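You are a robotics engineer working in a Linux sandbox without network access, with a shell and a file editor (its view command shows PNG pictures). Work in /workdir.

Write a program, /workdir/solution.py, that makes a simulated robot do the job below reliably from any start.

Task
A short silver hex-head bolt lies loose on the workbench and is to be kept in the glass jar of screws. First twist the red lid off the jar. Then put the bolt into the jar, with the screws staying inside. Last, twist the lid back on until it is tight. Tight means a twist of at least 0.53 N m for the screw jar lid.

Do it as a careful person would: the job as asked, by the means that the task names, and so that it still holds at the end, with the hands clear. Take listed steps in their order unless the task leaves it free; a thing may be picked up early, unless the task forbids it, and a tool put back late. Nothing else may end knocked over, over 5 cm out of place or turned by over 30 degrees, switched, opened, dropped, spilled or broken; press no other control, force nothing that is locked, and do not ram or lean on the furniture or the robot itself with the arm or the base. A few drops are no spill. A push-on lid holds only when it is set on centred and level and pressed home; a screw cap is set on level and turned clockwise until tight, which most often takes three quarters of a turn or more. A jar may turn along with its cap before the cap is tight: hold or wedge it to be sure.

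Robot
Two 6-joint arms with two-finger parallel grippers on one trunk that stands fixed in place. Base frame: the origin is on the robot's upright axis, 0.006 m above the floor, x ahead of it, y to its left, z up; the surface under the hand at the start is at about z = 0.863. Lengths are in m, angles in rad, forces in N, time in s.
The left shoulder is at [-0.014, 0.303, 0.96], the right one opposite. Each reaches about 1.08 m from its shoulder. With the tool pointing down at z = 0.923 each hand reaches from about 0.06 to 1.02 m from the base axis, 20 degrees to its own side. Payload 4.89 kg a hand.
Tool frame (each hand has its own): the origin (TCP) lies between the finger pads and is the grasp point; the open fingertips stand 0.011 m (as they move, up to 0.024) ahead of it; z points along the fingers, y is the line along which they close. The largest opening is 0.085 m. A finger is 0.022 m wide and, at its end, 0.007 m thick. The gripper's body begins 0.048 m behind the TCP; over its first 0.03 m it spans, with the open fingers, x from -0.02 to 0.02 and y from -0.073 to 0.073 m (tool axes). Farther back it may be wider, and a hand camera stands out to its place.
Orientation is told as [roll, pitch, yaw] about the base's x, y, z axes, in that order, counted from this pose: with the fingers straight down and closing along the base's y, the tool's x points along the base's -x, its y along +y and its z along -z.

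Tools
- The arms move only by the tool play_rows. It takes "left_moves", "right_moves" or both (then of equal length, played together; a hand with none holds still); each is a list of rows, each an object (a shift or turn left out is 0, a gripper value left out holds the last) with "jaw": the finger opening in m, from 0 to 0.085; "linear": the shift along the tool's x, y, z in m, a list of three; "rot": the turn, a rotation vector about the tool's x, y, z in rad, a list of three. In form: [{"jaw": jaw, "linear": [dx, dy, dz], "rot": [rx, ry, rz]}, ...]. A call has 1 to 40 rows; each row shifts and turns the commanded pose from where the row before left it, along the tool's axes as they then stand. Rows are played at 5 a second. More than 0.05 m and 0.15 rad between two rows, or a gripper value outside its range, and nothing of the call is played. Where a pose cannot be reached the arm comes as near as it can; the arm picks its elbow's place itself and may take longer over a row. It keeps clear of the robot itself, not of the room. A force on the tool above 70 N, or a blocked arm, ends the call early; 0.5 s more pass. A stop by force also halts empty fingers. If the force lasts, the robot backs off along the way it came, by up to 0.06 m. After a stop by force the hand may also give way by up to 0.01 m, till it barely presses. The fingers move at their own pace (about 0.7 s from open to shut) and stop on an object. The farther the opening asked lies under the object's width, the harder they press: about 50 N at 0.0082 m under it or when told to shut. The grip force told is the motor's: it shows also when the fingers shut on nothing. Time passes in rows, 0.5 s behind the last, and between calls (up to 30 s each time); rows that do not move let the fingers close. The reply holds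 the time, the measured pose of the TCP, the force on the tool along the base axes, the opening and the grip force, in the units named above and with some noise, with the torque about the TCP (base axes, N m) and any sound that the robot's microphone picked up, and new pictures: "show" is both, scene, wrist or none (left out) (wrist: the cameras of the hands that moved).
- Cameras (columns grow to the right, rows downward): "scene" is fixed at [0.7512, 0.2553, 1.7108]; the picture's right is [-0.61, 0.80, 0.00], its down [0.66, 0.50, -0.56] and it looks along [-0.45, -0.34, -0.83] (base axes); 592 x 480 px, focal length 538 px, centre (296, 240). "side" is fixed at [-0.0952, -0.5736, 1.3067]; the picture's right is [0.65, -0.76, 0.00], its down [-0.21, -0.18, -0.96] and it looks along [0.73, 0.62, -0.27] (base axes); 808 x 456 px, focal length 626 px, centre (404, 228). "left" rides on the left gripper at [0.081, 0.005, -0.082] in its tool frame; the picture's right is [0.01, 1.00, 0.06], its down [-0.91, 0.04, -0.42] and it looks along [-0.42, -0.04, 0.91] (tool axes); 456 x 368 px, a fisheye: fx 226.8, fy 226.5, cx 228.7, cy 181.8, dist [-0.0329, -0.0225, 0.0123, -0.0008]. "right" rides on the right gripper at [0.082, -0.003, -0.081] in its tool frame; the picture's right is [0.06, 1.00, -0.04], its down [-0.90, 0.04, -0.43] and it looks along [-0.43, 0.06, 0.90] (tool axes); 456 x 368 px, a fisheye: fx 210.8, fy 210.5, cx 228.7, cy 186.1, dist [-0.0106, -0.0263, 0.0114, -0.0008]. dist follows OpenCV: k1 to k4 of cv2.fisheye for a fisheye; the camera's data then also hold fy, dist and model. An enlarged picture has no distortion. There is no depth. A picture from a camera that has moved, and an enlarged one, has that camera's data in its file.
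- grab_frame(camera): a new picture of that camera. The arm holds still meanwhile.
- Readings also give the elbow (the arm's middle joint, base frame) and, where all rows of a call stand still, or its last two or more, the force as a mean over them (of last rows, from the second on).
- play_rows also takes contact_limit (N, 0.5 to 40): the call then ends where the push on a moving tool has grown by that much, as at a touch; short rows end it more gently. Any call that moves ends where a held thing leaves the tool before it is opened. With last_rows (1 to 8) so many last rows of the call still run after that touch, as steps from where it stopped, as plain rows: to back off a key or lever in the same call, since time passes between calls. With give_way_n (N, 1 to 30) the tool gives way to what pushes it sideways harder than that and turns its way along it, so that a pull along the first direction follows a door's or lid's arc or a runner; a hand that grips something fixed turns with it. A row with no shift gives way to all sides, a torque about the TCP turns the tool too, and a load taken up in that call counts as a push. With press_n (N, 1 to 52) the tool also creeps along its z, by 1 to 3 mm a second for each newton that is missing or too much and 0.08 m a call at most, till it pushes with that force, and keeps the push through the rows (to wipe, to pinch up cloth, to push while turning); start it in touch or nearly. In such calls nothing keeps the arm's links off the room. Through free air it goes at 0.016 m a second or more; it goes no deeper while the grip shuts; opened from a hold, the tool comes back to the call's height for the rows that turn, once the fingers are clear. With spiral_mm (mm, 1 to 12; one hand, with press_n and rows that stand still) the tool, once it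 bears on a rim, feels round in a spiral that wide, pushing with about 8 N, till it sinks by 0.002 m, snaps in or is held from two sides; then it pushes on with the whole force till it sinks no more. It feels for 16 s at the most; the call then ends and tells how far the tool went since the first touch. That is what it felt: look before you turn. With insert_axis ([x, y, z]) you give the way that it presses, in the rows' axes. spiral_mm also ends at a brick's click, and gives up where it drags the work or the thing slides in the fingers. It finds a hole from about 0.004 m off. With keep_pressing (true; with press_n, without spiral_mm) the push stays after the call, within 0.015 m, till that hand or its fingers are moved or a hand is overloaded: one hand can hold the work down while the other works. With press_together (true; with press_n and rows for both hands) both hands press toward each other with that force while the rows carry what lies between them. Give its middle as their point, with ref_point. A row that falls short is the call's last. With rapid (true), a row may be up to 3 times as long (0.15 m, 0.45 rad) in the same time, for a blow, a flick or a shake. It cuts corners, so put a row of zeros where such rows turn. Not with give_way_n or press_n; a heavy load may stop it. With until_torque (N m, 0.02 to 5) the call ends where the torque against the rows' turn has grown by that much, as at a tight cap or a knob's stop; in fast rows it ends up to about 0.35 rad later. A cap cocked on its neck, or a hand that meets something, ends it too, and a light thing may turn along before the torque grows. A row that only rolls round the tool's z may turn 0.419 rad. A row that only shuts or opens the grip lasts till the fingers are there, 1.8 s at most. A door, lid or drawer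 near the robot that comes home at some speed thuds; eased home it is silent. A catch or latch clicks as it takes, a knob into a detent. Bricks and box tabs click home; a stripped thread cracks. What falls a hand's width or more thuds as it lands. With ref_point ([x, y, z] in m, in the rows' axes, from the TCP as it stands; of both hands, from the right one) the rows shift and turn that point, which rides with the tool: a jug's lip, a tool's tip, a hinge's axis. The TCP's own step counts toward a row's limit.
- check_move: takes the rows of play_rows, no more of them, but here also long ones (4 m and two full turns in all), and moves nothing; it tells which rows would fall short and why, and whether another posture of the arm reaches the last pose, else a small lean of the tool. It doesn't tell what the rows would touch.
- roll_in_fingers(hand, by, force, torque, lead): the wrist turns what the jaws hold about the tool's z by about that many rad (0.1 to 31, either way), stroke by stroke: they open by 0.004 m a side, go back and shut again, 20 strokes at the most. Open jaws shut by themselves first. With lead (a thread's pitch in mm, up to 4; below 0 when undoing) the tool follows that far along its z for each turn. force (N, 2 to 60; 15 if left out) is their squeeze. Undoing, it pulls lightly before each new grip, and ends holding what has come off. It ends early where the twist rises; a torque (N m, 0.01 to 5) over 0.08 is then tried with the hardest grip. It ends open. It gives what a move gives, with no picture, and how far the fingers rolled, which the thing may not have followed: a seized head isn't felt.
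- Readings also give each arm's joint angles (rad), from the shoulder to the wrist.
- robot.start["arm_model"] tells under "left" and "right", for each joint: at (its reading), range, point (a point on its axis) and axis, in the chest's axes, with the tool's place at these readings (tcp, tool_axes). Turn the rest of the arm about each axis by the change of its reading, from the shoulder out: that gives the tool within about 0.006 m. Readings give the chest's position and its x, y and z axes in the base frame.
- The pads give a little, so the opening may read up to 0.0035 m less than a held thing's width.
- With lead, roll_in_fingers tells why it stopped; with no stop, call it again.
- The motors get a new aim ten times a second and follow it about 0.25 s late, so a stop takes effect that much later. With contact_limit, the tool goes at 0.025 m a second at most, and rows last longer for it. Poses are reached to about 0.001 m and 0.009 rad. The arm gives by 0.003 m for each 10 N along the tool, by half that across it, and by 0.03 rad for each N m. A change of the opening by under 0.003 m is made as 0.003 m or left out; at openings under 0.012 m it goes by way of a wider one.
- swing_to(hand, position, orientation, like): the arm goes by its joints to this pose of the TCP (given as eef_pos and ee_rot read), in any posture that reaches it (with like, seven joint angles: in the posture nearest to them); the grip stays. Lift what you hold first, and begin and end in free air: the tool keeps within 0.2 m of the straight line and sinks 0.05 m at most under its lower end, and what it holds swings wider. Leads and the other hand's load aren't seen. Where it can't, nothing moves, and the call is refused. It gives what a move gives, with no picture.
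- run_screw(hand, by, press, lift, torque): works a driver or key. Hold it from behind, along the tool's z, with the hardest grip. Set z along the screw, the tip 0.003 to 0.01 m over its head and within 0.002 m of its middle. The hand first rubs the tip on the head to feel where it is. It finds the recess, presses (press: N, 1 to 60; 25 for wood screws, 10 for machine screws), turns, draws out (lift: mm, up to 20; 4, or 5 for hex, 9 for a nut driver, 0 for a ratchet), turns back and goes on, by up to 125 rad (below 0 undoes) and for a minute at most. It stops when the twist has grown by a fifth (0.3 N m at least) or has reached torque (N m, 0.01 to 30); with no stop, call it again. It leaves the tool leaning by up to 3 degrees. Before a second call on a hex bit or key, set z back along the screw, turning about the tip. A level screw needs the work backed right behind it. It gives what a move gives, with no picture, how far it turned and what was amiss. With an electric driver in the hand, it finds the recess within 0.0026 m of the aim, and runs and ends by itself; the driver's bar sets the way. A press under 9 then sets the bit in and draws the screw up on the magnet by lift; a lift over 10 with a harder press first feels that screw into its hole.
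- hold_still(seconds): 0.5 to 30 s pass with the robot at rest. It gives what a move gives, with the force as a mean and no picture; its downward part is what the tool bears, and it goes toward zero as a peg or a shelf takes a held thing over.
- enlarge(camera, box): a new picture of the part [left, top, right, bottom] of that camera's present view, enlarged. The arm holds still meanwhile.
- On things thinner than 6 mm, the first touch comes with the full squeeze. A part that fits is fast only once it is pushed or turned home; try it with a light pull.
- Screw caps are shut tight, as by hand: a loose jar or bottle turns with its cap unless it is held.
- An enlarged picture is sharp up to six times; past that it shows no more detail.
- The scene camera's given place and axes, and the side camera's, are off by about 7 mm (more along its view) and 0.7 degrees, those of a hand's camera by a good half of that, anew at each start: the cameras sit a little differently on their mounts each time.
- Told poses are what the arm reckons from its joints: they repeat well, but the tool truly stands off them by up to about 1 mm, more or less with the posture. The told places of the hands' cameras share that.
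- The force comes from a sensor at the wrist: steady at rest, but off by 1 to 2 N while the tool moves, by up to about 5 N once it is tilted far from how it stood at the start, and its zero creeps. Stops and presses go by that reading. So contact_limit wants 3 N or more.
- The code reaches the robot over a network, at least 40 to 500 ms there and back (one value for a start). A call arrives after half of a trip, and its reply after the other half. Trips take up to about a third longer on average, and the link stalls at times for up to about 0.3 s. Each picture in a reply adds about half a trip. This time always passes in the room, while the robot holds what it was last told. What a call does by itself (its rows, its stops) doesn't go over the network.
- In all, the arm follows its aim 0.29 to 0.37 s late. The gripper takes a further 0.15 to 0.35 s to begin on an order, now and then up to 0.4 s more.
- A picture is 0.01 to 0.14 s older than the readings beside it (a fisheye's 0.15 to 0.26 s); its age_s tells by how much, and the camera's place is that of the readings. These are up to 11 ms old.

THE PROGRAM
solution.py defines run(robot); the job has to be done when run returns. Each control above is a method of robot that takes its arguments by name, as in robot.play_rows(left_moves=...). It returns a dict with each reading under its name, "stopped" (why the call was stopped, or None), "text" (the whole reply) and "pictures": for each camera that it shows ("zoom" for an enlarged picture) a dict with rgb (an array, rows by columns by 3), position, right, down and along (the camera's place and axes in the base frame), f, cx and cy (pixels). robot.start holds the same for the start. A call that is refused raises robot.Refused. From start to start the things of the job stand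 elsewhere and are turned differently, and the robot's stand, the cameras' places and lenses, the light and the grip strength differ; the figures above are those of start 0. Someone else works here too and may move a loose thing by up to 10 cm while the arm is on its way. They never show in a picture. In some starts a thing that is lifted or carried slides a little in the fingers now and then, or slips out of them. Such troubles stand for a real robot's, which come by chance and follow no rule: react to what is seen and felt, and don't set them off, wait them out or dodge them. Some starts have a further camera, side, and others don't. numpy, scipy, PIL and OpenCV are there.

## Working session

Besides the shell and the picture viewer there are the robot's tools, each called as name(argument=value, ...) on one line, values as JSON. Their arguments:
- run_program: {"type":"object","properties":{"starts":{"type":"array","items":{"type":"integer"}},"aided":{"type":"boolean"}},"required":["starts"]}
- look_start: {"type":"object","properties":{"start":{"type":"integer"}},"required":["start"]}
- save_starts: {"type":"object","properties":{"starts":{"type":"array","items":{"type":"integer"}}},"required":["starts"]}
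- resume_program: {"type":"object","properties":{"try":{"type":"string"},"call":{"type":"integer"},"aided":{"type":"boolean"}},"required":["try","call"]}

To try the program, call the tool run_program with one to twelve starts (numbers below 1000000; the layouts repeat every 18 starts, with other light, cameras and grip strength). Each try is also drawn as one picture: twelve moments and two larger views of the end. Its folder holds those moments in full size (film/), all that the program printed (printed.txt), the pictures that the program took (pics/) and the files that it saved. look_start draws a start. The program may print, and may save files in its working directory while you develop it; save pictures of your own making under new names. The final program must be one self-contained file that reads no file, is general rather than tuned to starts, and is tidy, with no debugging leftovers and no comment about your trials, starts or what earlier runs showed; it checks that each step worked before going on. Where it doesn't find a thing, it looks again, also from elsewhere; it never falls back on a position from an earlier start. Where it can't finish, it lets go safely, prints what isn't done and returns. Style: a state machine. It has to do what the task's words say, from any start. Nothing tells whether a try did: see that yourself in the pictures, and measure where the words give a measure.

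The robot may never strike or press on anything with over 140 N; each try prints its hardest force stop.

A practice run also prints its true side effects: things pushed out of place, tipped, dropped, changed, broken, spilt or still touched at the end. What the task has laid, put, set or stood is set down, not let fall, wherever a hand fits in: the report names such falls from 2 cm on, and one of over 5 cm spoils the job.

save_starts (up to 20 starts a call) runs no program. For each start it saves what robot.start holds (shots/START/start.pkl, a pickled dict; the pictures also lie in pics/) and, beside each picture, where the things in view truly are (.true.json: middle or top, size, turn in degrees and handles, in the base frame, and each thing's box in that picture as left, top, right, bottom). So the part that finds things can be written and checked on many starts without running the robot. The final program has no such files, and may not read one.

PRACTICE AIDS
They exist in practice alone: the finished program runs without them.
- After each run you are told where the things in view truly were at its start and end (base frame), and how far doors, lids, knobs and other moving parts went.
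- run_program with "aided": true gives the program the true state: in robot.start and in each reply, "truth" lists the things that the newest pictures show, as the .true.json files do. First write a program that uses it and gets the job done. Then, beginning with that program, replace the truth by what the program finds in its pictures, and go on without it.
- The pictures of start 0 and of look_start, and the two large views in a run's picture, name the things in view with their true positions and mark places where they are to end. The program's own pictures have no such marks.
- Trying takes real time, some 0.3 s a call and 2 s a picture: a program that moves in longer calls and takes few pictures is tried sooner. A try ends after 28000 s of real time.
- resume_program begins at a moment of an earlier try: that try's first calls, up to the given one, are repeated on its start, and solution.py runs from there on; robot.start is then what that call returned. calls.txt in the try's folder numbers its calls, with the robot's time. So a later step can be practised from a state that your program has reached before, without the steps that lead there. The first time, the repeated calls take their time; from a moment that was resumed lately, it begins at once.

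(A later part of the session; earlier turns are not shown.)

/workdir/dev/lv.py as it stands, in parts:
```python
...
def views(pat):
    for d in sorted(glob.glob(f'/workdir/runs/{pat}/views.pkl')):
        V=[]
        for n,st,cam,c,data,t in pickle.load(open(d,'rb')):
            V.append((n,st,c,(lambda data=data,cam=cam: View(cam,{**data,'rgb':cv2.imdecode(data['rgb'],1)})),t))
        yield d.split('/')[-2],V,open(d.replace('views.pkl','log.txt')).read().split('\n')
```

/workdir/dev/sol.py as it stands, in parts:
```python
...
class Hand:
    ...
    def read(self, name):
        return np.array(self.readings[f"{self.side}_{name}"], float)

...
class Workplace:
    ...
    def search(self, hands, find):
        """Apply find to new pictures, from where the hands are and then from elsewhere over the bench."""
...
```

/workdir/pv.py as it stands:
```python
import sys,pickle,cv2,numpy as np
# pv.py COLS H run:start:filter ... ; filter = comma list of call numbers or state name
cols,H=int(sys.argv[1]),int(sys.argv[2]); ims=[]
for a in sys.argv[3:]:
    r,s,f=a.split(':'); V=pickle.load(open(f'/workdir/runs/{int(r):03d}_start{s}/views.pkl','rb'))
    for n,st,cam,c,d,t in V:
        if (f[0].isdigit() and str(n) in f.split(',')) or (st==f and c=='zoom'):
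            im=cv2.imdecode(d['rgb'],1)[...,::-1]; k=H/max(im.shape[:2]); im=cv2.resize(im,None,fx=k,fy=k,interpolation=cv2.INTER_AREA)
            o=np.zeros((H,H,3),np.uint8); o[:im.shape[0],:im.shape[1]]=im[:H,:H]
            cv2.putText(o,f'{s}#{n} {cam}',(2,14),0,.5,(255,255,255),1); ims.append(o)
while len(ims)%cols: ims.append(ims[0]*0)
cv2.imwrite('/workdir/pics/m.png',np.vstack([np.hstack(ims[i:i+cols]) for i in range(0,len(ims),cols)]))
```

```bash
cd /workdir && ./lg 18 37 v | cut -c1-230 | awk '/STATE stand_bolt/{f=1} f' | head -36; echo; ./lg 18 53 v | cut -c1-250 | awk '/STATE stand_bolt/{f=1} f' | head -50
```

```text
STATE stand_bolt  #57 t=124.8 J[.42,-.248,.925]y34t0 bolt[.459,.03,.884]y51t0  lid[.457,-.144,.884]y104t0
  .58 128.3 l n3 [.4904,.101,1.0006] q6 1.428 w.0264 g.1 f[.5,.0,-.5] tz-.02 J[.42,-.248,.925]y34t0 bolt[.459,.03,.884]y51t0  lid[.457,-.144,.884]y104t0
  .59 130.9 l n9 [.4728,.0459,.9495] q6 .871 w.0264 g.1 f[1.4,-.7,-1.2] tz-.14 J[.42,-.248,.925]y34t0 bolt[.459,.03,.884]y51t0  lid[.457,-.144,.884]y104t0
  .60 133.5 l n9 [.4723,.0455,.915] q6 .873 w.0264 g.1 f[1.4,-.7,-.4] tz-.17 J[.42,-.248,.925]y34t0 bolt[.459,.03,.884]y51t0  lid[.457,-.144,.884]y104t0
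  .61 136.6 l n17 [.4722,.0459,.9001] q6 .871 w.0264 g.0 f[1.1,-.9,.1] tz-.15 TOUCH12 J[.42,-.248,.925]y34t0 bolt[.459,.03,.884]y51t0  lid[.457,-.144,.884]y104t0
pinch [.     .     .0001] .0100 -.6600
  .62 137.6 l n1 [.472,.0459,.9011] q6 .871 w.0264 g.2 f[1.5,-.9,-.8] tz-.19 J[.42,-.248,.925]y34t0 bolt[.459,.03,.884]y51t0  lid[.457,-.144,.884]y104t0
  .63 139.7 l n3 [.472,.0459,.9011] q6 .871 w.0099 g70.6 f[1.5,-.6,-.4] tz-.16 J[.42,-.248,.925]y34t0 bolt[.459,.03,.884]y50t0  lid[.457,-.144,.884]y104t0
  .64 141.2 l n3 [.4727,.0495,.9264] q6 .864 w.0099 g70.1 f[1.3,-1.3,-1.7] tz-.21 J[.42,-.248,.925]y34t0 bolt[.46,.033,.91]y50t0  lid[.457,-.144,.884]y104t0
  .65 145.1 l n15 [.4334,-.0026,.9472] q6 1.836 w.0099 g70.7 f[-.9,1.3,-1.0] tz-.15 J[.42,-.248,.925]y34t0 bolt[.445,.011,.926]y-81t90  lid[.457,-.144,.884]y104t0
  .66 149.9 l n39 [.4328,-.0031,.9204] q6 1.838 w.0099 g71.0 f[-.6,.8,.0] tz-.1 TOUCH21 J[.42,-.248,.925]y34t0 bolt[.444,.01,.9]y-92t90  lid[.457,-.144,.884]y104t0
  .67 151.7 l n3 [.4328,-.0031,.9204] q6 1.838 w.0424 g.1 f[-.9,.7,-.5] tz-.09 J[.42,-.248,.925]y34t0 bolt[.443,.009,.899]y-129t94  lid[.457,-.144,.884]y104t0
  .68 153.0 l n3 [.4325,-.0028,.9602] q6 1.838 w.0424 g.1 f[-.7,1.5,-.7] tz-.16 J[.42,-.248,.925]y34t0 bolt[.443,.009,.899]y-129t94  lid[.457,-.144,.884]y104t0
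STATE locate_bolt  #68 t=153.0 J[.42,-.248,.925]y34t0 bolt[.443,.009,.899]y-129t94  lid[.457,-.144,.884]y104t0
  .69 156.1 l n11 [.5177,.0149,1.0009] q6 .503 w.0424 g.1 f[.4,-.4,-.6] tz-.01 J[.42,-.248,.925]y34t0 bolt[.443,.009,.899]y-129t94  lid[.457,-.144,.884]y104t0
  .70 157.5 l n3 [.5193,.016,1.0008] q6 .501 w.0424 g.0 f[.1,-.7,-.6] tz-.02 J[.42,-.248,.925]y34t0 bolt[.443,.009,.899]y-129t94  lid[.457,-.144,.884]y104t0
boltfit .4482 .7162 .9206 .0215
measured fit_bolt [.4435 .0095 .8809    nan]
STATE insert_bolt  #72 t=157.5 J[.42,-.248,.925]y34t0 bolt[.443,.009,.899]y-129t94  lid[.457,-.144,.884]y104t0
  .73 160.4 l n3 [.5192,.016,1.0008] q6 .492 w.0264 g.2 f[.1,-.4,-.4] tz-.02 J[.42,-.248,.925]y34t0 bolt[.443,.009,.899]y-129t94  lid[.457,-.144,.884]y104t0
  .74 162.0 l n4 [.4436,.01,.9815] q6 .571 w.0264 g.0 f[.7,.0,-.9] tz-.01 J[.42,-.248,.925]y34t0 bolt[.443,.009,.899]y-129t94  lid[.457,-.144,.884]y104t0
  .75 164.6 l n9 [.4435,.0099,.9457] q6 .571 w.0264 g.1 f[.4,.1,.1] tz-.01 J[.42,-.248,.925]y34t0 bolt[.443,.009,.899]y-129t94  lid[.457,-.144,.884]y104t0
  .76 167.5 l n11 [.4432,.01,.9293] q6 .571 w.0264 g.0 f[.7,-.1,-.3] tz-.01 J[.42,-.248,.925]y34t0 bolt[.443,.009,.899]y-129t94  lid[.457,-.144,.884]y104t0
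pinch [ .     .    -.001] .0100 -1.0000
  .77 168.5 l n1 [.4433,.0098,.9303] q6 .571 w.0264 g.1 f[.7,.1,-.7] tz.0 J[.42,-.248,.925]y34t0 bolt[.443,.009,.899]y-129t94  lid[.457,-.144,.884]y104t0
  .78 170.6 l n3 [.4432,.0098,.9303] q6 .571 w.0141 g71.3 f[.3,-.1,-.3] tz.0 J[.42,-.248,.925]y34t0 bolt[.443,.009,.899]y-125t94  lid[.457,-.144,.884]y104t0
  .79 172.4 l n3 [.4432,.0097,.9303] q6 .571 w.0301 g.0 f[.4,-.3,-.5] tz.0 J[.42,-.248,.925]y34t0 bolt[.443,.009,.899]y-129t94  lid[.457,-.144,.884]y104t0
  .80 173.7 l n3 [.4435,.0106,.9605] q6 .569 w.0301 g.1 f[.7,-.4,-.7] tz-.02 J[.42,-.248,.925]y34t0 bolt[.443,.009,.899]y-129t94  lid[.457,-.144,.884]y104t0
STATE locate_bolt  #80 t=173.7 J[.42,-.248,.925]y34t0 bolt[.443,.009,.899]y-129t94  lid[.457,-.144,.884]y104t0
  .81 175.5 l n5 [.5185,.0158,1.0001] q6 .494 w.0301 g.0 f[.6,-.1,-.6] tz-.01 J[.42,-.248,.925]y34t0 bolt[.443,.009,.899]y-129t94  lid[.457,-.144,.884]y104t0
boltfit .4469 .7761 .9231 .0214
measured fit_bolt [.4431 .0099 .8809    nan]
STATE insert_bolt  #83 t=175.5 J[.42,-.248,.925]y34t0 bolt[.443,.009,.899]y-129t94  lid[.457,-.144,.884]y104t0
  .84 178.1 l n4 [.4437,.0103,.981] q6 .578 w.0259 g.1 f[.4,-.5,-.5] tz-.01 J[.42,-.248,.925]y34t0 bolt[.443,.009,.899]y-129t94  lid[.457,-.144,.884]y104t0
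  .85 180.7 l n9 [.4432,.0106,.9451] q6 .578 w.0259 g.1 f[.3,-.5,-.1] tz-.01 J[.42,-.248,.925]y34t0 bolt[.443,.009,.899]y-129t94  lid[.457,-.144,.884]y104t0
  .86 183.6 l n11 [.443,.0106,.9289] q6 .578 w.0259 g.0 f[.2,-.2,.2] tz-.01 J[.42,-.248,.925]y34t0 bolt[.443,.009,.899]y-129t94  lid[.457,-.144,.884]y104t0

STATE stand_bolt  #72 t=148.3 J[.501,-.148,.925]y141t0 bolt[.55,.225,.884]y155t0  lid[.519,-.016,.884]y91t0
  .73 152.1 l n9 [.5304,.236,.9484] q6 2.749 w.026 g.1 f[-2.1,-.4,-1.4] tz.06 J[.501,-.148,.925]y141t0 bolt[.55,.225,.884]y155t0  lid[.519,-.016,.884]y91t0
  .74 153.4 l n3 [.5303,.2361,.9492] q6 2.738 w.026 g.1 f[-2.5,-.5,-2.3] tz.08 J[.501,-.148,.925]y141t0 bolt[.55,.225,.884]y155t0  lid[.519,-.016,.884]y91t0
  .75 156.0 l n9 [.5308,.2364,.9148] q6 2.737 w.026 g.0 f[-2.5,.1,-1.3] tz.03 J[.501,-.148,.925]y141t0 bolt[.55,.225,.884]y155t0  lid[.519,-.016,.884]y91t0
  .76 159.0 l n17 [.5306,.2366,.9009] q6 2.737 w.026 g.2 f[-2.5,.3,-1.2] tz.01 TOUCH12 J[.501,-.148,.925]y141t0 bolt[.55,.225,.884]y155t0  lid[.519,-.016,.884]y91t0
pinch [.    .    .001] .0100 -.6600
  .77 160.0 l n1 [.5314,.2357,.9019] q6 2.74 w.026 g.0 f[-2.5,.3,-1.7] tz.01 J[.501,-.148,.925]y141t0 bolt[.55,.225,.884]y155t0  lid[.519,-.016,.884]y91t0
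  .78 162.0 l n3 [.5308,.2365,.9018] q6 2.737 w.0099 g36.8 f[-2.4,-.3,-1.6] tz.05 J[.501,-.148,.925]y141t0 bolt[.551,.226,.884]y153t0  lid[.519,-.016,.884]y91t0
  .79 163.6 l n3 [.5311,.2402,.9272] q6 2.728 w.0 g29.5 f[-2.5,-.1,-1.6] tz.02 stopped in row 3 (left hand): the held thing left the tool; the commanded pose is now the measured one J[.501,-.148,.925]y141t0 bolt[.546,.233,.884]y154t0  lid[.519,-.016,
  !EXTRA #79 {} stopped in row 3 (left hand): the held thing left the tool; the commanded pose is now the measured one
STATE recover  #79 t=163.6 J[.501,-.148,.925]y141t0 bolt[.546,.233,.884]y154t0  lid[.519,-.016,.884]y91t0
  .80 166.2 l n9 [.5309,.24,.9872] q6 2.728 w.0 g29.3 f[-2.4,.0,-2.1] tz.0 J[.501,-.148,.925]y141t0 bolt[.546,.233,.884]y154t0  lid[.519,-.016,.884]y91t0
  .81 167.9 l n3 [.531,.24,.9872] q6 2.728 w.026 g.1 f[-2.3,-.1,-2.2] tz.01 J[.501,-.148,.925]y141t0 bolt[.546,.233,.884]y154t0  lid[.519,-.016,.884]y91t0
STATE look_into_jar  #81 t=167.9 J[.501,-.148,.925]y141t0 bolt[.546,.233,.884]y154t0  lid[.519,-.016,.884]y91t0
  .82 172.4 l n18 [.5477,-.0909,1.0792] q6 1.484 w.026 g.1 f[-.6,.8,.6] tz-.01 J[.501,-.148,.925]y141t0 bolt[.546,.233,.884]y154t0  lid[.519,-.016,.884]y91t0
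  .83 173.8 l n3 [.551,-.0906,1.0811] q6 1.487 w.026 g.1 f[-.2,.2,.9] tz-.02 J[.501,-.148,.925]y141t0 bolt[.546,.233,.884]y154t0  lid[.519,-.016,.884]y91t0
measured fit_circle [ .5009 -.1484  .9607]
added .0640
STATE locate_bolt  #85 t=173.8 J[.501,-.148,.925]y141t0 bolt[.546,.233,.884]y154t0  lid[.519,-.016,.884]y91t0
  .86 178.3 l n16 [.4583,.2659,1.0017] q6 2.847 w.026 g.0 f[.4,.2,.3] tz.0 J[.501,-.148,.925]y141t0 bolt[.546,.233,.884]y154t0  lid[.519,-.016,.884]y91t0
  .87 179.7 l n3 [.4592,.2662,1.001] q6 2.845 w.026 g.0 f[.1,.7,.0] tz.0 J[.501,-.148,.925]y141t0 bolt[.546,.233,.884]y154t0  lid[.519,-.016,.884]y91t0
boltfit .8396 .0000 .6545 .0369
measured fit_bolt [.5484 .2326 .8807 2.6582]
  .90 182.1 l n3 [.4772,.2588,1.0007] q6 2.859 w.026 g.1 f[.0,.4,-.3] tz.0 J[.501,-.148,.925]y141t0 bolt[.546,.233,.884]y154t0  lid[.519,-.016,.884]y91t0
boltfit .8434 .0000 .6683 .0334
measured fit_bolt [.5473 .2331 .8807 2.6635]
STATE stand_bolt  #92 t=182.1 J[.501,-.148,.925]y141t0 bolt[.546,.233,.884]y154t0  lid[.519,-.016,.884]y91t0
  .93 185.7 l n9 [.5278,.2437,.9496] q6 2.704 w.026 g.1 f[-2.3,-.3,-1.3] tz.06 J[.501,-.148,.925]y141t0 bolt[.546,.233,.884]y154t0  lid[.519,-.016,.884]y91t0
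  .94 188.3 l n9 [.5272,.2436,.9152] q6 2.704 w.026 g.0 f[-2.2,.1,-.8] tz.03 J[.501,-.148,.925]y141t0 bolt[.546,.233,.884]y154t0  lid[.519,-.016,.884]y91t0
  .95 191.3 l n17 [.5269,.2437,.9006] q6 2.704 w.026 g.0 f[-1.6,.4,-.4] tz-.03 TOUCH12 J[.501,-.148,.925]y141t0 bolt[.546,.233,.884]y154t0  lid[.519,-.016,.884]y91t0
pinch [.     .     .0007] .0100 -.6600
  .96 192.3 l n1 [.5269,.2437,.9019] q6 2.704 w.026 g.0 f[-1.9,.3,-1.3] tz-.01 J[.501,-.148,.925]y141t0 bolt[.546,.233,.884]y154t0  lid[.519,-.016,.884]y91t0
  .97 194.2 l n3 [.5269,.2437,.9019] q6 2.704 w.0099 g36.7 f[-2.1,.2,-1.1] tz.01 J[.501,-.148,.925]y141t0 bolt[.546,.233,.884]y152t0  lid[.519,-.016,.884]y91t0
  .98 195.6 l n3 [.5277,.2474,.9272] q6 2.693 w.0099 g36.1 f[-2.6,.0,-2.0] tz.03 J[.501,-.148,.925]y141t0 bolt[.547,.237,.91]y152t0  lid[.519,-.016,.884]y91t0
  .99 199.8 l n19 [.5641,.2073,.9475] q6 1.751 w.0 g30.2 f[.4,-1.4,.2] tz.07 stopped in row 19 (left hand): the held thing left the tool; the commanded pose is now the measured one J[.501,-.148,.925]y141t0 bolt[.574,.223,.899]y-91t94  lid[.519,-.016,
  !EXTRA #99 {} stopped in row 19 (left hand): the held thing left the tool; the commanded pose is now the measured one
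STATE recover  #99 t=199.8 J[.501,-.148,.925]y141t0 bolt[.574,.223,.899]y-91t94  lid[.519,-.016,.884]y91t0
  .100 202.6 l n10 [.5636,.2072,1.007] q6 1.754 w.0 g29.5 f[.1,-1.0,-.3] tz.01 J[.501,-.148,.925]y141t0 bolt[.574,.223,.899]y-91t94  lid[.519,-.016,.884]y91t0
  .101 204.6 l n3 [.5636,.2072,1.007] q6 1.754 w.026 g.1 f[.0,-.9,-.1] tz.0 J[.501,-.148,.925]y141t0 bolt[.574,.223,.899]y-91t94  lid[.519,-.016,.884]y91t0
STATE look_into_jar  #101 t=204.6 J[.501,-.148,.925]y141t0 bolt[.574,.223,.899]y-91t94  lid[.519,-.016,.884]y91t0
  .102 207.4 l n10 [.5506,-.0905,1.0802] q6 1.485 w.026 g.1 f[.2,.4,.2] tz.0 J[.501,-.148,.925]y141t0 bolt[.574,.223,.899]y-91t94  lid[.519,-.016,.884]y91t0
measured fit_circle [ .5011 -.1482  .9607]
added .0688
STATE locate_bolt  #104 t=207.4 J[.501,-.148,.925]y141t0 bolt[.574,.223,.899]y-91t94  lid[.519,-.016,.884]y91t0
  .105 212.0 l n16 [.4932,.2341,1.0018] q6 2.906 w.026 g.2 f[.1,-.4,1.1] tz.01 J[.501,-.148,.925]y141t0 bolt[.574,.223,.899]y-91t94  lid[.519,-.016,.884]y91t0
  .106 213.4 l n3 [.492,.2336,1.0004] q6 2.909 w.026 g.0 f[-.2,-.1,.3] tz.0 J[.501,-.148,.925]y141t0 bolt[.574,.223,.899]y-91t94  lid[.519,-.016,.884]y91t0
boltfit .4403 1.0000 .8077 .0312
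measured fit_bolt [.5743 .2233 .8807    nan]
  .109 215.7 l n3 [.5024,.2495,1.0004] q6 2.873 w.026 g.0 f[.0,.0,.0] tz-.01 J[.501,-.148,.925]y141t0 bolt[.574,.223,.899]y-91t94  lid[.519,-.016,.884]y91t0
boltfit .4390 1.0000 .8953 .0290
```

```bash
cd /workdir && for s in 22 30 36 37 39 41 45 46 49 50 52 53; do echo -n "$s: "; grep -A2 '^pinch' runs/018_start$s/log.txt | awk '/^pinch/{printf "%s:", $NF; n=0; next} /^  \./{n++; if(n==2){match($0,/ w[0-9.]+/); printf "%s ", substr($0,RSTART+2,RLENGTH-2)}}'; echo; done; ./lg 18 30 v | sed 's/J\[[^ ]* //; s/lid\[.*//; s/; the commanded pose is now the measured one//' | cut -c1-200 | awk '/STATE stand_bolt/{f=1} f' | grep -v 'boltfit\|added\|fit_circle' | awk '/STATE (stand|insert|recover)/{p=1} /STATE (look|locate)/{p=0} p||/measured/' | head -90
```

```text
22: -0.6600:0.01 -1.0000:0.0135 -1.0000:0.0135 -1.0000:0.0135 -1.0000:0.014 -1.0000:0.014 -1.0000:0.014 -1.0000:0.014 
30: -1.0000:0.01 -0.6600:0.01 -1.0000:0.0104 -1.0000:0.01 -0.6600:0.01 -0.6600:0.01 -0.6600:0.01 -1.0000:0.0127 -0.6600:0.0156 -0.6600:0.0156 -0.6600:0.0156 -0.6600:0.0156 -0.6600:0.0156 -0.6600:0.0156 -0.6600:0.0156 -0.6600:0.0156 
36: -1.0000:0.0 -1.0000:0.0101 -0.6600:0.0101 -1.0000:0.0103 
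37: -0.6600:0.0099 -1.0000:0.0141 -1.0000:0.0141 -1.0000:0.0141 -1.0000:0.0141 -1.0000:0.0141 -1.0000:0.0141 -1.0000:0.0141 
39: -1.0000:0.0 -1.0000:0.01 -0.6600:0.01 -1.0000:0.01 
41: -1.0000:0.0 -0.9553:0.01 -0.6600:0.01 -1.0000:0.0136 -1.0000:0.0136 -1.0000:0.0136 -1.0000:0.0136 
45: -1.0000:0.0 -1.0000:0.01 -0.6600:0.01 -1.0000:0.01 
46: -0.6600:0.0099 -1.0000:0.0139 -1.0000:0.0139 -1.0000:0.0139 -1.0000:0.0139 -1.0000:0.0139 -1.0000:0.0139 -1.0000:0.0139 
49: -0.6600:0.0101 -1.0000:0.0101 
50: -0.6600:0.0099 -1.0000:0.0099 
52: -0.6600:0.0101 -1.0000:0.014 -1.0000:0.014 -1.0000:0.014 -1.0000:0.014 -1.0000:0.014 -1.0000:0.014 -1.0000:0.014 
53: -1.0000:0.0099 -0.6600:0.0099 -0.6600:0.0099 -1.0000:0.0127 
STATE stand_bolt  #71 t=178.8 bolt[.537,.255,.87]y-108t0  
  .72 183.7 l n9 [.532,.233,.9364] q6 -1.29 w.0256 g.0 f[-.5,1.1,-3.7] tz-.06 bolt[.537,.255,.87]y-108t0  
  .73 186.4 l n9 [.532,.2333,.9013] q6 -1.292 w.0256 g.1 f[-.2,.8,-3.2] tz-.02 bolt[.537,.255,.87]y-108t0  
  .74 190.0 l n17 [.532,.2334,.8857] q6 -1.292 w.0256 g.1 f[-.1,.9,-2.7] tz-.02 TOUCH13 bolt[.537,.255,.87]y-108t0  
pinch [ .      .     -.0004] .0100 -.6600
  .75 191.2 l n1 [.5319,.2334,.8868] q6 -1.292 w.0256 g.0 f[.0,1.1,-3.4] tz-.01 bolt[.537,.255,.87]y-108t0  
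  .76 193.4 l n3 [.5319,.2334,.8868] q6 -1.292 w.01 g48.0 f[.0,1.1,-2.9] tz.0 bolt[.538,.254,.87]y-105t0  
  .77 195.1 l n3 [.5323,.2379,.9124] q6 -1.304 w.01 g48.1 f[-.8,1.0,-4.5] tz-.09 bolt[.539,.259,.896]y-105t0  
  .78 199.1 l n16 [.5436,.2944,.9334] q6 -1.943 w.0 g38.5 f[1.0,-.8,.4] tz-.1 stopped in row 16 (left hand): the held thing left the tool bolt[.533,.276,.885]y82t94  
  !EXTRA #78 {} stopped in row 16 (left hand): the held thing left the tool
STATE recover  #78 t=199.1 bolt[.533,.276,.885]y82t94  
  .79 201.9 l n9 [.5433,.2943,.994] q6 -1.941 w.0 g38.4 f[1.7,-.2,.7] tz-.16 bolt[.533,.276,.885]y82t94  
  .80 203.9 l n3 [.5433,.2943,.994] q6 -1.941 w.026 g.0 f[1.7,.1,.7] tz-.16 bolt[.533,.276,.885]y82t94  
measured fit_bolt [.5331 .2771 .8671    nan]
measured fit_bolt [.5325 .2757 .8671    nan]
STATE insert_bolt  #90 t=221.3 bolt[.533,.276,.885]y82t94  
  .91 225.0 l n4 [.5322,.2763,.9675] q6 -1.895 w.026 g.1 f[-.8,.1,-.5] tz.01 bolt[.533,.276,.885]y82t94  
  .92 227.8 l n9 [.5325,.2762,.9324] q6 -1.895 w.026 g.1 f[-.2,.1,-.3] tz.01 bolt[.533,.276,.885]y82t94  
  .93 231.1 l n11 [.5325,.2763,.9164] q6 -1.895 w.026 g.0 f[-.8,.2,-.3] tz.01 bolt[.533,.276,.885]y82t94  
pinch [ .     .    -.001] .0100 -1.0000
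  .94 232.3 l n1 [.5326,.2764,.9174] q6 -1.895 w.026 g.0 f[-.6,.4,-.4] tz.03 bolt[.533,.276,.885]y82t94  
  .95 234.7 l n3 [.5326,.2764,.9174] q6 -1.895 w.0104 g47.5 f[-.7,.6,-.3] tz.02 bolt[.533,.276,.885]y68t93  
  .96 236.3 l n3 [.5328,.28,.9422] q6 -1.904 w.0104 g48.0 f[-.3,.3,-1.2] tz-.02 bolt[.533,.28,.91]y68t93  
  .97 240.5 l n25 [.4865,-.1004,1.0114] q6 -1.784 w.0 g37.9 f[-.4,.4,-1.0] tz-.01 stopped in row 17 (left hand): the held thing left the tool bolt[.517,-.025,.867]y44t172  
  !EXTRA #97 {'heard': 'thud'} stopped in row 17 (left hand): the held thing left the tool
STATE recover  #97 t=240.5 bolt[.517,-.025,.867]y44t172  
  .98 243.5 l n10 [.4862,-.1003,1.0713] q6 -1.784 w.0 g38.6 f[-.2,-.1,-1.0] tz.01 bolt[.517,-.025,.867]y44t172  
  .99 245.7 l n3 [.4862,-.1004,1.0713] q6 -1.784 w.026 g.0 f[-.5,-.1,-1.1] tz.01 bolt[.517,-.025,.867]y44t172  
measured fit_bolt None
measured fit_bolt [ .5168 -.0245  .8671  .783 ]
measured fit_bolt [ .504  -.0324  .8671  1.4624]
STATE stand_bolt  #128 t=297.9 bolt[.504,-.033,.867]y85t172  
  .129 302.8 l n9 [.5067,-.0104,.9359] q6 1.775 w.0256 g.1 f[.9,-.8,2.5] tz-.09 bolt[.504,-.033,.867]y85t172  
  .130 304.4 l n3 [.5063,-.0095,.936] q6 1.758 w.0256 g.2 f[1.2,-.8,2.2] tz-.12 bolt[.504,-.033,.867]y85t172  
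  .131 307.3 l n9 [.5067,-.0095,.9007] q6 1.758 w.0256 g.1 f[.9,-.7,1.6] tz-.1 bolt[.504,-.033,.867]y85t172  
  .132 310.7 l n17 [.5064,-.0103,.8857] q6 1.759 w.0256 g.0 f[1.2,-.6,2.3] tz-.11 TOUCH13 bolt[.504,-.033,.867]y85t172  
pinch [ .      .     -.0004] .0100 -.6600
  .133 311.9 l n1 [.5065,-.0102,.8867] q6 1.759 w.0256 g.1 f[1.2,-.8,1.7] tz-.13 bolt[.504,-.033,.867]y85t172  
  .134 314.1 l n3 [.5065,-.0101,.8868] q6 1.758 w.01 g47.5 f[1.1,-1.4,2.3] tz-.15 bolt[.505,-.033,.867]y83t172  
  .135 315.8 l n3 [.5069,-.0063,.9123] q6 1.747 w.01 g48.3 f[.9,-.7,1.0] tz-.11 bolt[.505,-.029,.893]y83t172  
  .136 317.7 l n21 [.5028,-.0166,.9174] q6 1.417 w.0 g38.6 f[.5,-.1,.2] tz-.03 stopped in row 6 (left hand): the held thing left the tool bolt[.51,-.031,.867]y94t172  
  !EXTRA #136 {} stopped in row 6 (left hand): the held thing left the tool
STATE recover  #136 t=317.7 bolt[.51,-.031,.867]y94t172  
  .137 320.6 l n9 [.5026,-.0161,.977] q6 1.419 w.0 g38.4 f[.4,-.6,-.3] tz.0 bolt[.51,-.031,.867]y94t172  
  .138 322.6 l n3 [.5026,-.0161,.977] q6 1.419 w.026 g.0 f[.7,-.5,-.4] tz-.03 bolt[.51,-.031,.867]y94t172  
measured fit_bolt [ .5098 -.0299  .8671  1.6254]
measured fit_bolt [ .5095 -.03    .8671  1.6132]
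STATE stand_bolt  #148 t=334.7 bolt[.51,-.031,.867]y94t172  
  .149 339.5 l n9 [.5084,-.0069,.9368] q6 1.983 w.026 g.1 f[.8,-.5,.9] tz-.08 bolt[.51,-.031,.867]y94t172  
  .150 342.3 l n9 [.5084,-.007,.9014] q6 1.983 w.026 g.0 f[1.2,-1.1,1.0] tz-.11 bolt[.51,-.031,.867]y94t172  
  .151 345.8 l n17 [.5086,-.0078,.8857] q6 1.984 w.026 g.1 f[1.1,-1.1,1.4] tz-.08 TOUCH13 bolt[.51,-.031,.867]y94t172  
pinch [ .      .     -.0004] .0100 -.6600
  .152 347.1 l n1 [.5086,-.0079,.8869] q6 1.984 w.026 g.1 f[1.1,-.5,.8] tz-.08 bolt[.51,-.031,.867]y94t172  
  .153 349.3 l n3 [.5086,-.0079,.8869] q6 1.984 w.01 g47.9 f[.9,-.7,.5] tz-.06 bolt[.51,-.031,.867]y92t172  
  .154 350.9 l n3 [.5087,-.0033,.9119] q6 1.972 w.01 g47.7 f[1.4,-.8,-.2] tz-.14 bolt[.51,-.026,.893]y92t172  
  .155 353.2 l n17 [.512,-.0306,.9211] q6 2.316 w.0 g38.6 f[-.6,.0,.6] tz.04 stopped in row 7 (left hand): the held thing left the tool bolt[.499,-.037,.867]y92t172  
  !EXTRA #155 {} stopped in row 7 (left hand): the held thing left the tool
STATE recover  #155 t=353.2 bolt[.499,-.037,.867]y92t172  
  .156 356.0 l n9 [.512,-.0303,.9809] q6 2.314 w.0 g38.9 f[-.7,-.1,.5] tz.02 bolt[.499,-.037,.867]y92t172  
  .157 358.0 l n3 [.512,-.0303,.981] q6 2.314 w.026 g.0 f[-.6,-.3,.4] tz.02 bolt[.499,-.037,.867]y92t172  
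measured fit_bolt [ .4992 -.0367  .8671  1.5901]
STATE stand_bolt  #165 t=368.9 bolt[.499,-.037,.867]y92t172  
  .166 373.7 l n9 [.4988,-.014,.9363] q6 1.974 w.026 g.1 f[1.0,-.6,.4] tz-.11 bolt[.499,-.037,.867]y92t172  
  .167 376.5 l n9 [.498,-.0142,.9018] q6 1.974 w.026 g.0 f[.7,-.7,1.0] tz-.06 bolt[.499,-.037,.867]y92t172  
  .168 380.0 l n17 [.4984,-.0149,.8856] q6 1.976 w.026 g.0 f[1.1,-1.1,1.5] tz-.1 TOUCH13 bolt[.499,-.037,.867]y92t172  
pinch [ .      .     -.0006] .0100 -.6600
  .169 381.2 l n1 [.4983,-.0149,.8866] q6 1.976 w.026 g.0 f[1.3,-1.0,.8] tz-.14 bolt[.499,-.037,.867]y92t172  
  .170 383.4 l n3 [.4983,-.0149,.8866] q6 1.976 w.01 g48.0 f[1.0,-.9,1.0] tz-.1 bolt[.499,-.037,.867]y91t172  
  .171 385.1 l n3 [.499,-.0109,.9119] q6 1.965 w.01 g47.6 f[1.0,-1.0,-.3] tz-.12 bolt[.5,-.033,.893]y91t172  
  .172 389.5 l n17 [.5047,-.0756,.9337] q6 2.78 w.01 g48.0 f[-1.8,1.2,-1.8] tz-.1 bolt[.498,-.058,.912]y108t98  
  .173 391.1 l n3 [.5056,-.0748,.9334] q6 2.789 w.01 g47.9 f[-2.0,.8,-1.1] tz-.14 bolt[.499,-.056,.912]y111t98  
  .174 396.2 l n39 [.5054,-.0749,.9068] q6 2.789 w.01 g48.0 f[-2.0,.2,-.5] tz-.13 TOUCH21 bolt[.498,-.056,.885]y112t98  
  .175 398.9 l n3 [.5055,-.0749,.9068] q6 2.789 w.0416 g.1 f[-1.6,.1,-.7] tz-.11 bolt[.499,-.058,.885]y111t94  
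  .176 400.5 l n3 [.5055,-.0747,.9467] q6 2.789 w.0416 g.0 f[-1.6,.9,-1.5] tz-.08 bolt[.499,-.058,.885]y111t94  
measured fit_bolt [ .4993 -.0589  .8671     nan]
STATE insert_bolt  #180 t=406.9 bolt[.499,-.058,.885]y111t94  
  .181 410.8 l n3 [.5748,-.0592,.9871] q6 .557 w.0256 g.1 f[-.8,.1,-1.8] tz.01 bolt[.499,-.058,.885]y111t94  
  .182 412.7 l n4 [.4986,-.058,.967] q6 .62 w.0256 g.1 f[-.6,.2,-1.5] tz.0 bolt[.499,-.058,.885]y111t94  
  .183 414.3 l n3 [.4995,-.0591,.9672] q6 .62 w.0256 g.2 f[-1.0,.5,-1.6] tz-.01 bolt[.499,-.058,.885]y111t94  
  .184 417.2 l n9 [.4994,-.0592,.9319] q6 .62 w.0256 g.0 f[-1.1,.6,-1.5] tz.04 bolt[.499,-.058,.885]y111t94  
  .185 420.4 l n11 [.4993,-.059,.9155] q6 .62 w.0256 g.0 f[-1.1,.3,-.8] tz.03 bolt[.499,-.058,.885]y111t94  
pinch [ .     .    -.001] .0100 -1.0000
  .186 421.6 l n1 [.4994,-.0591,.9167] q6 .62 w.0256 g.0 f[-1.1,-.1,-1.0] tz.02 bolt[.499,-.058,.885]y111t94  
  .187 423.7 l n3 [.4993,-.0591,.9167] q6 .623 w.0127 g47.6 f[-.6,-.3,-1.5] tz.02 bolt[.499,-.058,.885]y111t94  
  .188 425.3 l n3 [.5001,-.0552,.9418] q6 .616 w.0127 g47.7 f[-1.0,.0,-2.6] tz.01 bolt[.5,-.054,.91]y111t94  
  .189 427.2 l n20 [.4992,-.0555,1.0619] q6 .618 w.0 g38.8 f[-.9,.2,-1.7] tz.0 stopped in row 5 (left hand): the held thing left the tool bolt[.491,-.094,.869]y-105t90  
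  !EXTRA #189 {} stopped in row 5 (left hand): the held thing left the tool
STATE recover  #189 t=427.2 bolt[.491,-.094,.869]y-105t90  
  .190 430.3 l n10 [.4992,-.0554,1.1219] q6 .618 w.0 g38.3 f[-.8,.2,-1.8] tz.01 bolt[.491,-.094,.869]y-105t90  
  .191 432.3 l n3 [.4992,-.0554,1.1219] q6 .618 w.026 g.1 f[-.8,.0,-1.3] tz.01 bolt[.491,-.094,.869]y-105t90  
```

```bash
cd /workdir && cat > lifts.py <<'EOF'
import sys,re,glob
# per try: each hold by the left hand: state, width, seconds, lost?
for d in sorted(sum([glob.glob(f'runs/{int(r):03d}_*') for r in sys.argv[1:]],[])):
    L=open(d+'/log.txt').read().split('\n'); st='';cur=None;out=[];inj=False
    for l in L:
        if l.startswith('STATE'): st=l.split()[1]
        if l.startswith('!FAULT drop'): inj=True
        if l.startswith('slid'):
            v=[round(float(x)*1000) for x in l[5:].strip('[] ').split()]
            if max(map(abs,v[:3]))>1: out.append(f'slid{v}')
        m=re.match(r'  \.(\d+) ([\d.]+) l .* w([\d.-]+) g([\d.-]+)',l)
        if not m: continue
        t,w,g=map(float,m.groups()[1:])
        if g>10 and w>.004:
            if cur is None: cur=[st,w,t]
            cur[0]=st
        elif cur:
            lost='left the tool' in l or (g>10 and w<.004)
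            if cur[0] not in('unscrew','tighten'): out.append(f"{cur[0][:4]}:{cur[1]*1000:.0f}mm/{t-cur[2]:.0f}s{'(inj)' if inj else '/LOST' if lost else ''}")
            cur=None;inj=False
    if any('LOST' in o or 'slid' in o for o in out): print(d[5:],*out)
EOF
python3 lifts.py 10 11 13 14 18
```

```text
011_start11 park:61mm/32s rela:10mm/11s inse:10mm/8s/LOST inse:10mm/23s
011_start12 slid[-17, 47, 0] park:61mm/28s rela:10mm/9s inse:10mm/20s slid[17, -47, 0]
011_start2 park:61mm/28s inse:10mm/5s/LOST
011_start9 slid[-15, -26, 0] park:60mm/25s rela:10mm/9s inse:10mm/21s park:60mm/23s slid[15, 26, 0]
013_start13 slid[-75, 130, 0] park:61mm/30s inse:10mm/21s seat:60mm/38s slid[75, -130, 0]
013_start14 park:60mm/26s rela:10mm/11s inse:10mm/18s slid[0, 0, -5, 8] seat:60mm/15s
013_start18 slid[-49, 9, 0] slid[49, -9, 0] loca:69mm/113s
013_start2 park:60mm/27s inse:10mm/20s slid[0, 0, -2, -24] seat:60mm/20s
014_start22 park:61mm/26s take:17mm/2s inse:10mm/5s/LOST rela:10mm/11s inse:10mm/5s/LOST rela:10mm/13s take:10mm/3s/LOST rela:10mm/10s
014_start27 slid[-5, 30, 0] park:61mm/22s(inj) park:61mm/32s rela:10mm/10s inse:10mm/21s slid[1, 0, -8, 15] seat:60mm/23s slid[5, -30, 0] slid[-12, 16, -1] slid[5, -30, 0]
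014_start30 slid[-17, 47, 0] park:60mm/29s rela:10mm/11s inse:10mm/24s seat:60mm/12s(inj) seat:61mm/24s slid[17, -47, 0]
014_start31 slid[-30, 167, 0] park:61mm/28s inse:10mm/17s inse:10mm/22s slid[0, 1, -3, 10] seat:60mm/18s slid[30, -167, 0]
018_start30 slid[-17, 47, 0] park:60mm/31s rela:10mm/11s stan:10mm/6s/LOST inse:10mm/6s/LOST rela:10mm/11s stan:10mm/4s/LOST stan:10mm/4s/LOST stan:10mm/16s inse:13mm/4s/LOST stan:16mm/2s stan:16mm/2s stan:16mm/2s stan:16mm/2s stan:16mm/2s stan:16mm/2s stan:16mm/2s stan:16mm/2s slid[17, -47, 0]
018_start49 slid[-30, 167, 0] park:61mm/29s stan:10mm/12s inse:10mm/20s seat:61mm/21s slid[30, -167, 0]
018_start53 park:61mm/24s rela:10mm/10s stan:10mm/2s/LOST stan:10mm/6s/LOST inse:13mm/22s seat:61mm/13s
```

```bash
cd /workdir && python3 - <<'EOF'
import re,glob,pickle,json
rows={}
for d in sorted(sum([glob.glob(f'runs/{r:03d}_*') for r in (10,11,13,14,18)],[])):
    s=int(d.split('start')[1]); L=open(d+'/log.txt').read()
    g=[float(m[1]) for m in re.findall(r' l .* w(0\.0(?:09|10|1 )\d*) ?g([\d.]+)',L) if float(m[1])>10]
    lost=len(re.findall(r'!EXTRA.*left the tool',L))-len(re.findall('!FAULT drop',L))
    r=rows.setdefault(s,[0,[]]); r[0]=max(g) if g else r[0]; r[1].append(max(lost,0))
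for s,r in sorted(rows.items(),key=lambda x:x[1][0]): print(s,r,end=' | ')
V=pickle.load(open('runs/018_start30/views.pkl','rb'))
print(); print([V[k][5]['short hex bolt'] for k in (3,-8)])
EOF
```

```text
53 [37.1, [2]] | 23 [37.3, [0]] | 7 [42.5, [0, 0]] | 9 [43.2, [0]] | 14 [43.5, [0]] | 52 [43.5, [0]] | 49 [46.2, [0]] | 19 [47.3, [0, 0]] | 13 [48.3, [0]] | 30 [48.3, [0, 5]] | 0 [50.3, [0]] | 3 [51.2, [0]] | 24 [52.0, [0]] | 34 [55.7, [0]] | 18 [55.9, [0, 0]] | 1 [58.1, [0]] | 20 [58.1, [0, 0]] | 22 [61.0, [3, 0]] | 10 [62.0, [0]] | 8 [62.2, [0]] | 12 [63.3, [0]] | 21 [70.2, [0, 0]] | 37 [71.0, [0]] | 26 [76.1, [0]] | 5 [77.1, [0]] | 15 [79.2, [0]] | 46 [80.2, [0]] | 45 [81.2, [0]] | 16 [81.9, [0]] | 6 [82.2, [0]] | 31 [82.4, [0]] | 25 [83.1, [0]] | 17 [83.3, [0]] | 27 [83.4, [0]] | 2 [87.1, [1, 0]] | 4 [88.0, [0]] | 11 [89.0, [1]] | 36 [89.9, [0]] | 41 [92.1, [0]] | 39 [95.3, [0]] | 50 [97.4, [0]] | 
[{'name': 'short hex bolt', 'centre': [0.592, 0.239, 0.87], 'size': [0.047, 0.017, 0.016], 'yaw': -109.0, 'tilt': 0, 'foot_top_z': [0.862, 0.878]}, {'name': 'short hex bolt', 'centre': [0.49, -0.095, 0.869], 'size': [0.047, 0.017, 0.016], 'yaw': -106.0, 'tilt': 90, 'foot_top_z': [0.859, 0.88]}]
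```

```bash
cd /workdir && python3 pv.py 4 300 18:36:insert_bolt 18:53:insert_bolt 18:37:72 18:30:$(grep 'STATE stand_bolt' runs/018_start30/log.txt | tail -1 | sed 's/.*#\([0-9]*\).*/\1/')
```

```text
(no output)
```

View /workdir/pics/m.png

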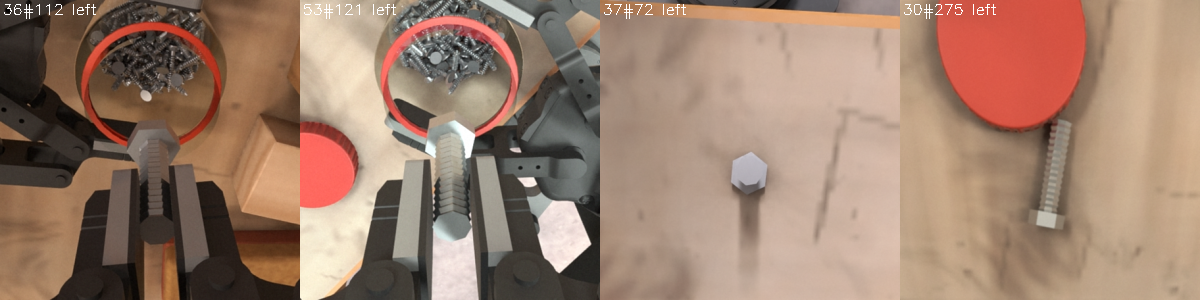

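```bash
cd /workdir && cat > creep.py <<'EOF'
import sys,re,glob,ast,numpy as np
n=0
for d in sorted(sum([glob.glob(f'runs/{int(r):03d}_*') for r in sys.argv[1:]],[])):
    L=open(d+'/log.txt').read().split('\n'); st='';cur=[]
    for l in L:
        if l.startswith('STATE'): st=l.split()[1]
        m=re.match(r'  \.(\d+) ([\d.]+) l n\d+ (\[.*?\]).* w([\d.-]+) g([\d.-]+)',l)
        if not m: continue
        p=np.array(ast.literal_eval(m.group(3))); w,g=float(m.group(4)),float(m.group(5))
        if g>10 and w>.004 and st not in('unscrew','tighten'):
            k='lid' if w>.05 else 'bolt'; c=re.search(k+r'(\[[^]]*\])y(-?\d+)t(\d+)',l)
            if c: cur.append((m.group(1),float(m.group(2)),np.linalg.norm(np.array(ast.literal_eval(c.group(1)))-p)*1000,k,st,p[2]))
        elif cur:
            n+=1; D=[c[2] for c in cur]
            if max(D)-min(D)>1.9: print(d[5:],cur[0][3],cur[-1][4],' '.join(f'#{c[0]}/{c[1]-cur[0][1]:.0f}s:{c[2]:.0f}' for c in cur))
            cur=[]
print(n)
EOF
python3 creep.py 10 11 13 14 18; ./lg 18 30 v | sed 's/J\[[^ ]* //' | tail -32 | head -14 | cut -c1-200
```

```text
011_start1 lid seat_lid #81/0s:16 #84/2s:16 #85/6s:12 #86/8s:12 #89/10s:13 #90/14s:13
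013_start13 lid seat_lid #87/0s:16 #90/2s:16 #91/11s:12 #92/12s:12 #95/14s:12 #96/17s:13 #97/35s:12
013_start14 lid seat_lid #98/0s:17 #101/2s:17 #102/7s:11 #105/9s:12 #106/13s:11
013_start18 lid locate_bolt #29/0s:34 #75/78s:136 #92/111s:131
013_start2 lid seat_lid #83/0s:17 #86/2s:17 #87/6s:15 #88/8s:15 #91/10s:15 #92/14s:15 #93/18s:14
014_start24 lid seat_lid #100/0s:16 #103/2s:17 #104/8s:13
014_start27 lid seat_lid #149/0s:16 #152/2s:17 #153/9s:8 #154/11s:8 #157/13s:8 #158/16s:9 #159/17s:9 #160/21s:8
014_start31 lid seat_lid #107/0s:17 #110/2s:17 #111/10s:15 #114/12s:14 #115/16s:15
018_start50 bolt insert_bolt #78/0s:32 #79/1s:32 #80/7s:34 #81/8s:34 #84/10s:34 #85/13s:34 #86/15s:33 #87/20s:35
226
STATE locate_bolt  #272 t=595.3 bolt[.49,-.095,.869]y-109t90  lid[.505,-.146,.87]y-84t0
  .273 598.2 l n9 [.504,-.0188,.987] q6 1.96 w.032 g.1 f[-.7,.1,-1.2] tz.01 bolt[.49,-.095,.869]y-109t90  lid[.505,-.146,.87]y-84t0
boltfit .6984 .0000 .6715 .1998
measured fit_bolt [ .4919 -.094   .8671  1.3313]
STATE stand_bolt  #275 t=598.2 bolt[.49,-.095,.869]y-109t90  lid[.505,-.146,.87]y-84t0
  .276 602.9 l n9 [.4972,-.0725,.9358] q6 1.742 w.026 g.0 f[.7,-.5,2.6] tz-.08 bolt[.49,-.095,.869]y-109t90  lid[.505,-.146,.87]y-84t0
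  .277 605.7 l n9 [.4973,-.0726,.9009] q6 1.742 w.026 g.0 f[1.0,-1.1,2.9] tz-.13 bolt[.49,-.095,.869]y-109t90  lid[.505,-.146,.87]y-84t0
  .278 609.2 l n17 [.4972,-.0724,.8857] q6 1.742 w.026 g.0 f[.7,-.5,3.5] tz-.07 TOUCH13 bolt[.49,-.095,.869]y-109t90  lid[.505,-.146,.87]y-84t0
pinch [ .      .     -.0004] .0100 -.6600
  .279 610.4 l n1 [.4972,-.0725,.8869] q6 1.742 w.026 g.1 f[.6,-.6,2.3] tz-.06 bolt[.49,-.095,.869]y-109t90  lid[.505,-.146,.87]y-84t0
  .280 612.4 l n3 [.4971,-.0725,.8869] q6 1.742 w.0156 g47.9 f[.9,-.8,2.9] tz-.1 bolt[.49,-.095,.869]y-109t90  lid[.505,-.146,.87]y-84t0
  .281 614.4 l n3 [.4971,-.0726,.8869] q6 1.742 w.032 g.1 f[.6,-.8,2.6] tz-.07 bolt[.491,-.095,.869]y-109t90  lid[.505,-.146,.87]y-84t0
  .282 616.0 l n3 [.4972,-.0726,.917] q6 1.742 w.032 g.2 f[.6,-1.5,2.0] tz-.1 bolt[.491,-.095,.869]y-109t90  lid[.505,-.146,.87]y-84t0
STATE locate_bolt  #282 t=616.0 bolt[.491,-.095,.869]y-109t90  lid[.505,-.146,.87]y-84t0
```

```bash
cd /workdir/dev_bak_014 && awk '/def slanted_grip|def bolt_pose|def slant|def laying_pose|def locate_bolt/{p=1} /def take_lid|def twisting_axes|def free_places/{p=0} p' p4_job.py; grep -n "def " p4_job.py | sed -n 18,34p; grep -n BOLT_ p0_head.py
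```

```text
    def slanted_pose(self, bolt, least_gap=0.01):
        """The worker's pose for taking the bolt's tip with the fingers' corners, so that it will hang head down."""
        R = tool_axes(bolt[3], BOLT_LEAN)
        p = at_height(bolt[:3] + 0.012 * heading(bolt[3]), self.bench) - R @ [-FINGER_HALF_WIDTH, 0, FINGERTIP]

        def cost(q, balls):
            low = balls[balls[:, 2] - balls[:, 3] < self.bench + 0.08]
            in_front = np.max(self.map.depth(low)) < max(0.18, self.map.depth(bolt) + 0.02)
            off_lid = gap_between(balls, np.array([[*(self.lid - UP * 0.04), 0.05]])) > 0
            return 0.0 if in_front and off_lid and self.crowding(balls) == 0 else math.inf

        return self.best_pose(self.worker, [(p, R)], BOLT_OPEN, cost, least_gap)

    def laying_pose(self, grip):
        """Where to bring the upright grip so that the bolt lies well for the slanted one."""
        places = self.free_places(self.bolt, [self.jar, self.lid])[:240:4]
        for place in places:
            for angle in sorted(wrap(self.YAWS), key=abs):
                bolts = [np.array([*place, self.bolt[3] + angle + error]) for error in (0, -0.15, 0.15)]
                if all(self.slanted_pose(bolt, 0.025) for bolt in bolts):
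                    spin = turn(UP * angle)
                    pose = (place + spin @ (grip[0] - at_height(self.bolt, self.bench)), spin @ grip[1])
                    if self.best_pose(self.worker, [pose], BOLT_OPEN, lambda q, _: 0.0):
                        return pose
        raise Stuck("there is no free place to take the bolt afresh")

    def locate_bolt(self):
        """Measure how the bolt lies and choose the way to take it."""
        hand = self.worker
        wanted = hand.kinematics.inverse(at_height(self.bolt, self.bench + 0.1), tool_axes(np.nan_to_num(self.bolt[3])))
        bolt, _ = self.measure(hand, fit_bolt, self.bolt, None if wanted is None else lambda q, _: 0.3 * abs(q[6] - wanted[6]))
        if bolt is None:
            self.no_bolt_at.append(self.bolt)
            self.bolt = self.search([hand], self.spot_bolt)
            return self.look_into_jar if self.bolt is None else self.locate_bolt
        self.bolt = bolt
        if not stands(bolt) and self.slanted_pose(bolt):
            return self.take_bolt
        if self.upright_pose(bolt):
            return self.take_bolt if stands(bolt) else self.relay_bolt
        self.make_room(lambda shift: self.upright_pose(bolt, shift, 0.015))
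        return self.look_into_jar

    def pinch_bolt(self, pose):
        """Feel down on both sides of the shank, close on it and lift. False if that missed."""
        hand, (p, R) = self.worker, pose
        self.travel(hand, p + UP * 0.05, R, jaw=BOLT_OPEN)
        if hand.feel(p + UP * 0.015):
            hand.touch_down(p[2] - (0.0 if stands(self.bolt) else 0.008))
        note('pinch', hand.p - p)  # DEV
        hand.rise(0.0013)
        hand.set_jaw(0.0)
        if hand.holds(SHANK, 0.003):
            hand.carry("bolt")
        else:
            hand.set_jaw(BOLT_OPEN)
        hand.rise(0.03)
        return hand.load is not None

    def relay_bolt(self):
        """Lay the bolt where there is room for the slanted grip."""
        grip = self.upright_pose(self.bolt)
        p, R = self.laying_pose(grip)
        if self.pinch_bolt(grip):
            self.set_down((p, R), BOLT_OPEN)
            self.bolt = np.array([*p[:2], self.bolt[2], self.bolt[3] - turn_between(grip[1], R)[2]])
        return self.locate_bolt

    def take_bolt(self):
        pose = self.upright_pose(self.bolt) if stands(self.bolt) else self.slanted_pose(self.bolt)
        return self.insert_bolt if self.pinch_bolt(pose) else self.locate_bolt

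    def insert_bolt(self):
        """Reach into the mouth with the bolt hanging head down, and let go of it at the screws."""
        hand = self.worker
        hand.rise(0.03)
        sideways = [tool_axes(self.bearing + a) for a in np.linspace(1.3, 2 * math.pi - 1.3, 15)]
        pose = self.best_pose(hand, [(self.over_jar(0.17), R) for R in sideways], SHANK, self.least_turn(hand), 0.0)
        if pose is None:
            raise Stuck("the jar's mouth is out of reach")
        R = pose[1]
        self.travel(hand, self.over_jar(0.18), R)
        self.enlarged(hand.picture(), hand.p - UP * 0.035, 0.045)  # DEV
        for aside in (0.006, 0.012, 0.0):
            hand.move(self.over_jar(0.17) - aside * R[:, 0])
            if hand.feel(self.over_jar(0.127) - aside * R[:, 0], 3.0) and hand.feel(self.over_jar(0.113) - 0.002 * R[:, 0], 3.0):
                hand.touch_down(self.bench + 0.088)
                note('release', hand.p[2] - self.bench)  # DEV
                hand.set_jaw(hand.width + 0.005)
                self.bolt_let_go = True
                hand.feel(hand.p + UP * 0.045, 10.0)
                hand.move(at_height(hand.p, self.bench + 0.17))
                return self.look_into_jar
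            hand.move(at_height(hand.p, self.bench + 0.17))
        p, R = self.parking_pose()
        self.set_down((p + UP * 0.04, R), BOLT_OPEN)
        self.bolt[:2] = p[:2]
        return self.look_into_jar

188:    def hold_bearings(self):
202:    def worker_reaches_jar(self, shift=0.0):
206:    def slide_is_free(self, shift):
219:    def jar_slide(self, suits):
227:    def lid_pose(self, top, shift=None, least_gap=0.006):
231:        def cost(q, _):
238:    def upright_pose(self, bolt, shift=None, least_gap=0.005):
246:    def slanted_pose(self, bolt, least_gap=0.01):
251:        def cost(q, balls):
259:    def free_places(self, near, avoid):
270:    def parking_pose(self):
277:    def laying_pose(self, grip):
290:    def twisting_axes(self, sense):
306:    def __init__(self, robot):
316:    def run(self):
333:    def survey(self):
337:        def find(pictures):
21:BOLT_LENGTH, SHANK, HEAD, HEAD_LENGTH = 0.047, 0.010, 0.017, 0.007
28:BOLT_OPEN, BOLT_LEAN = 0.026, 0.85
```

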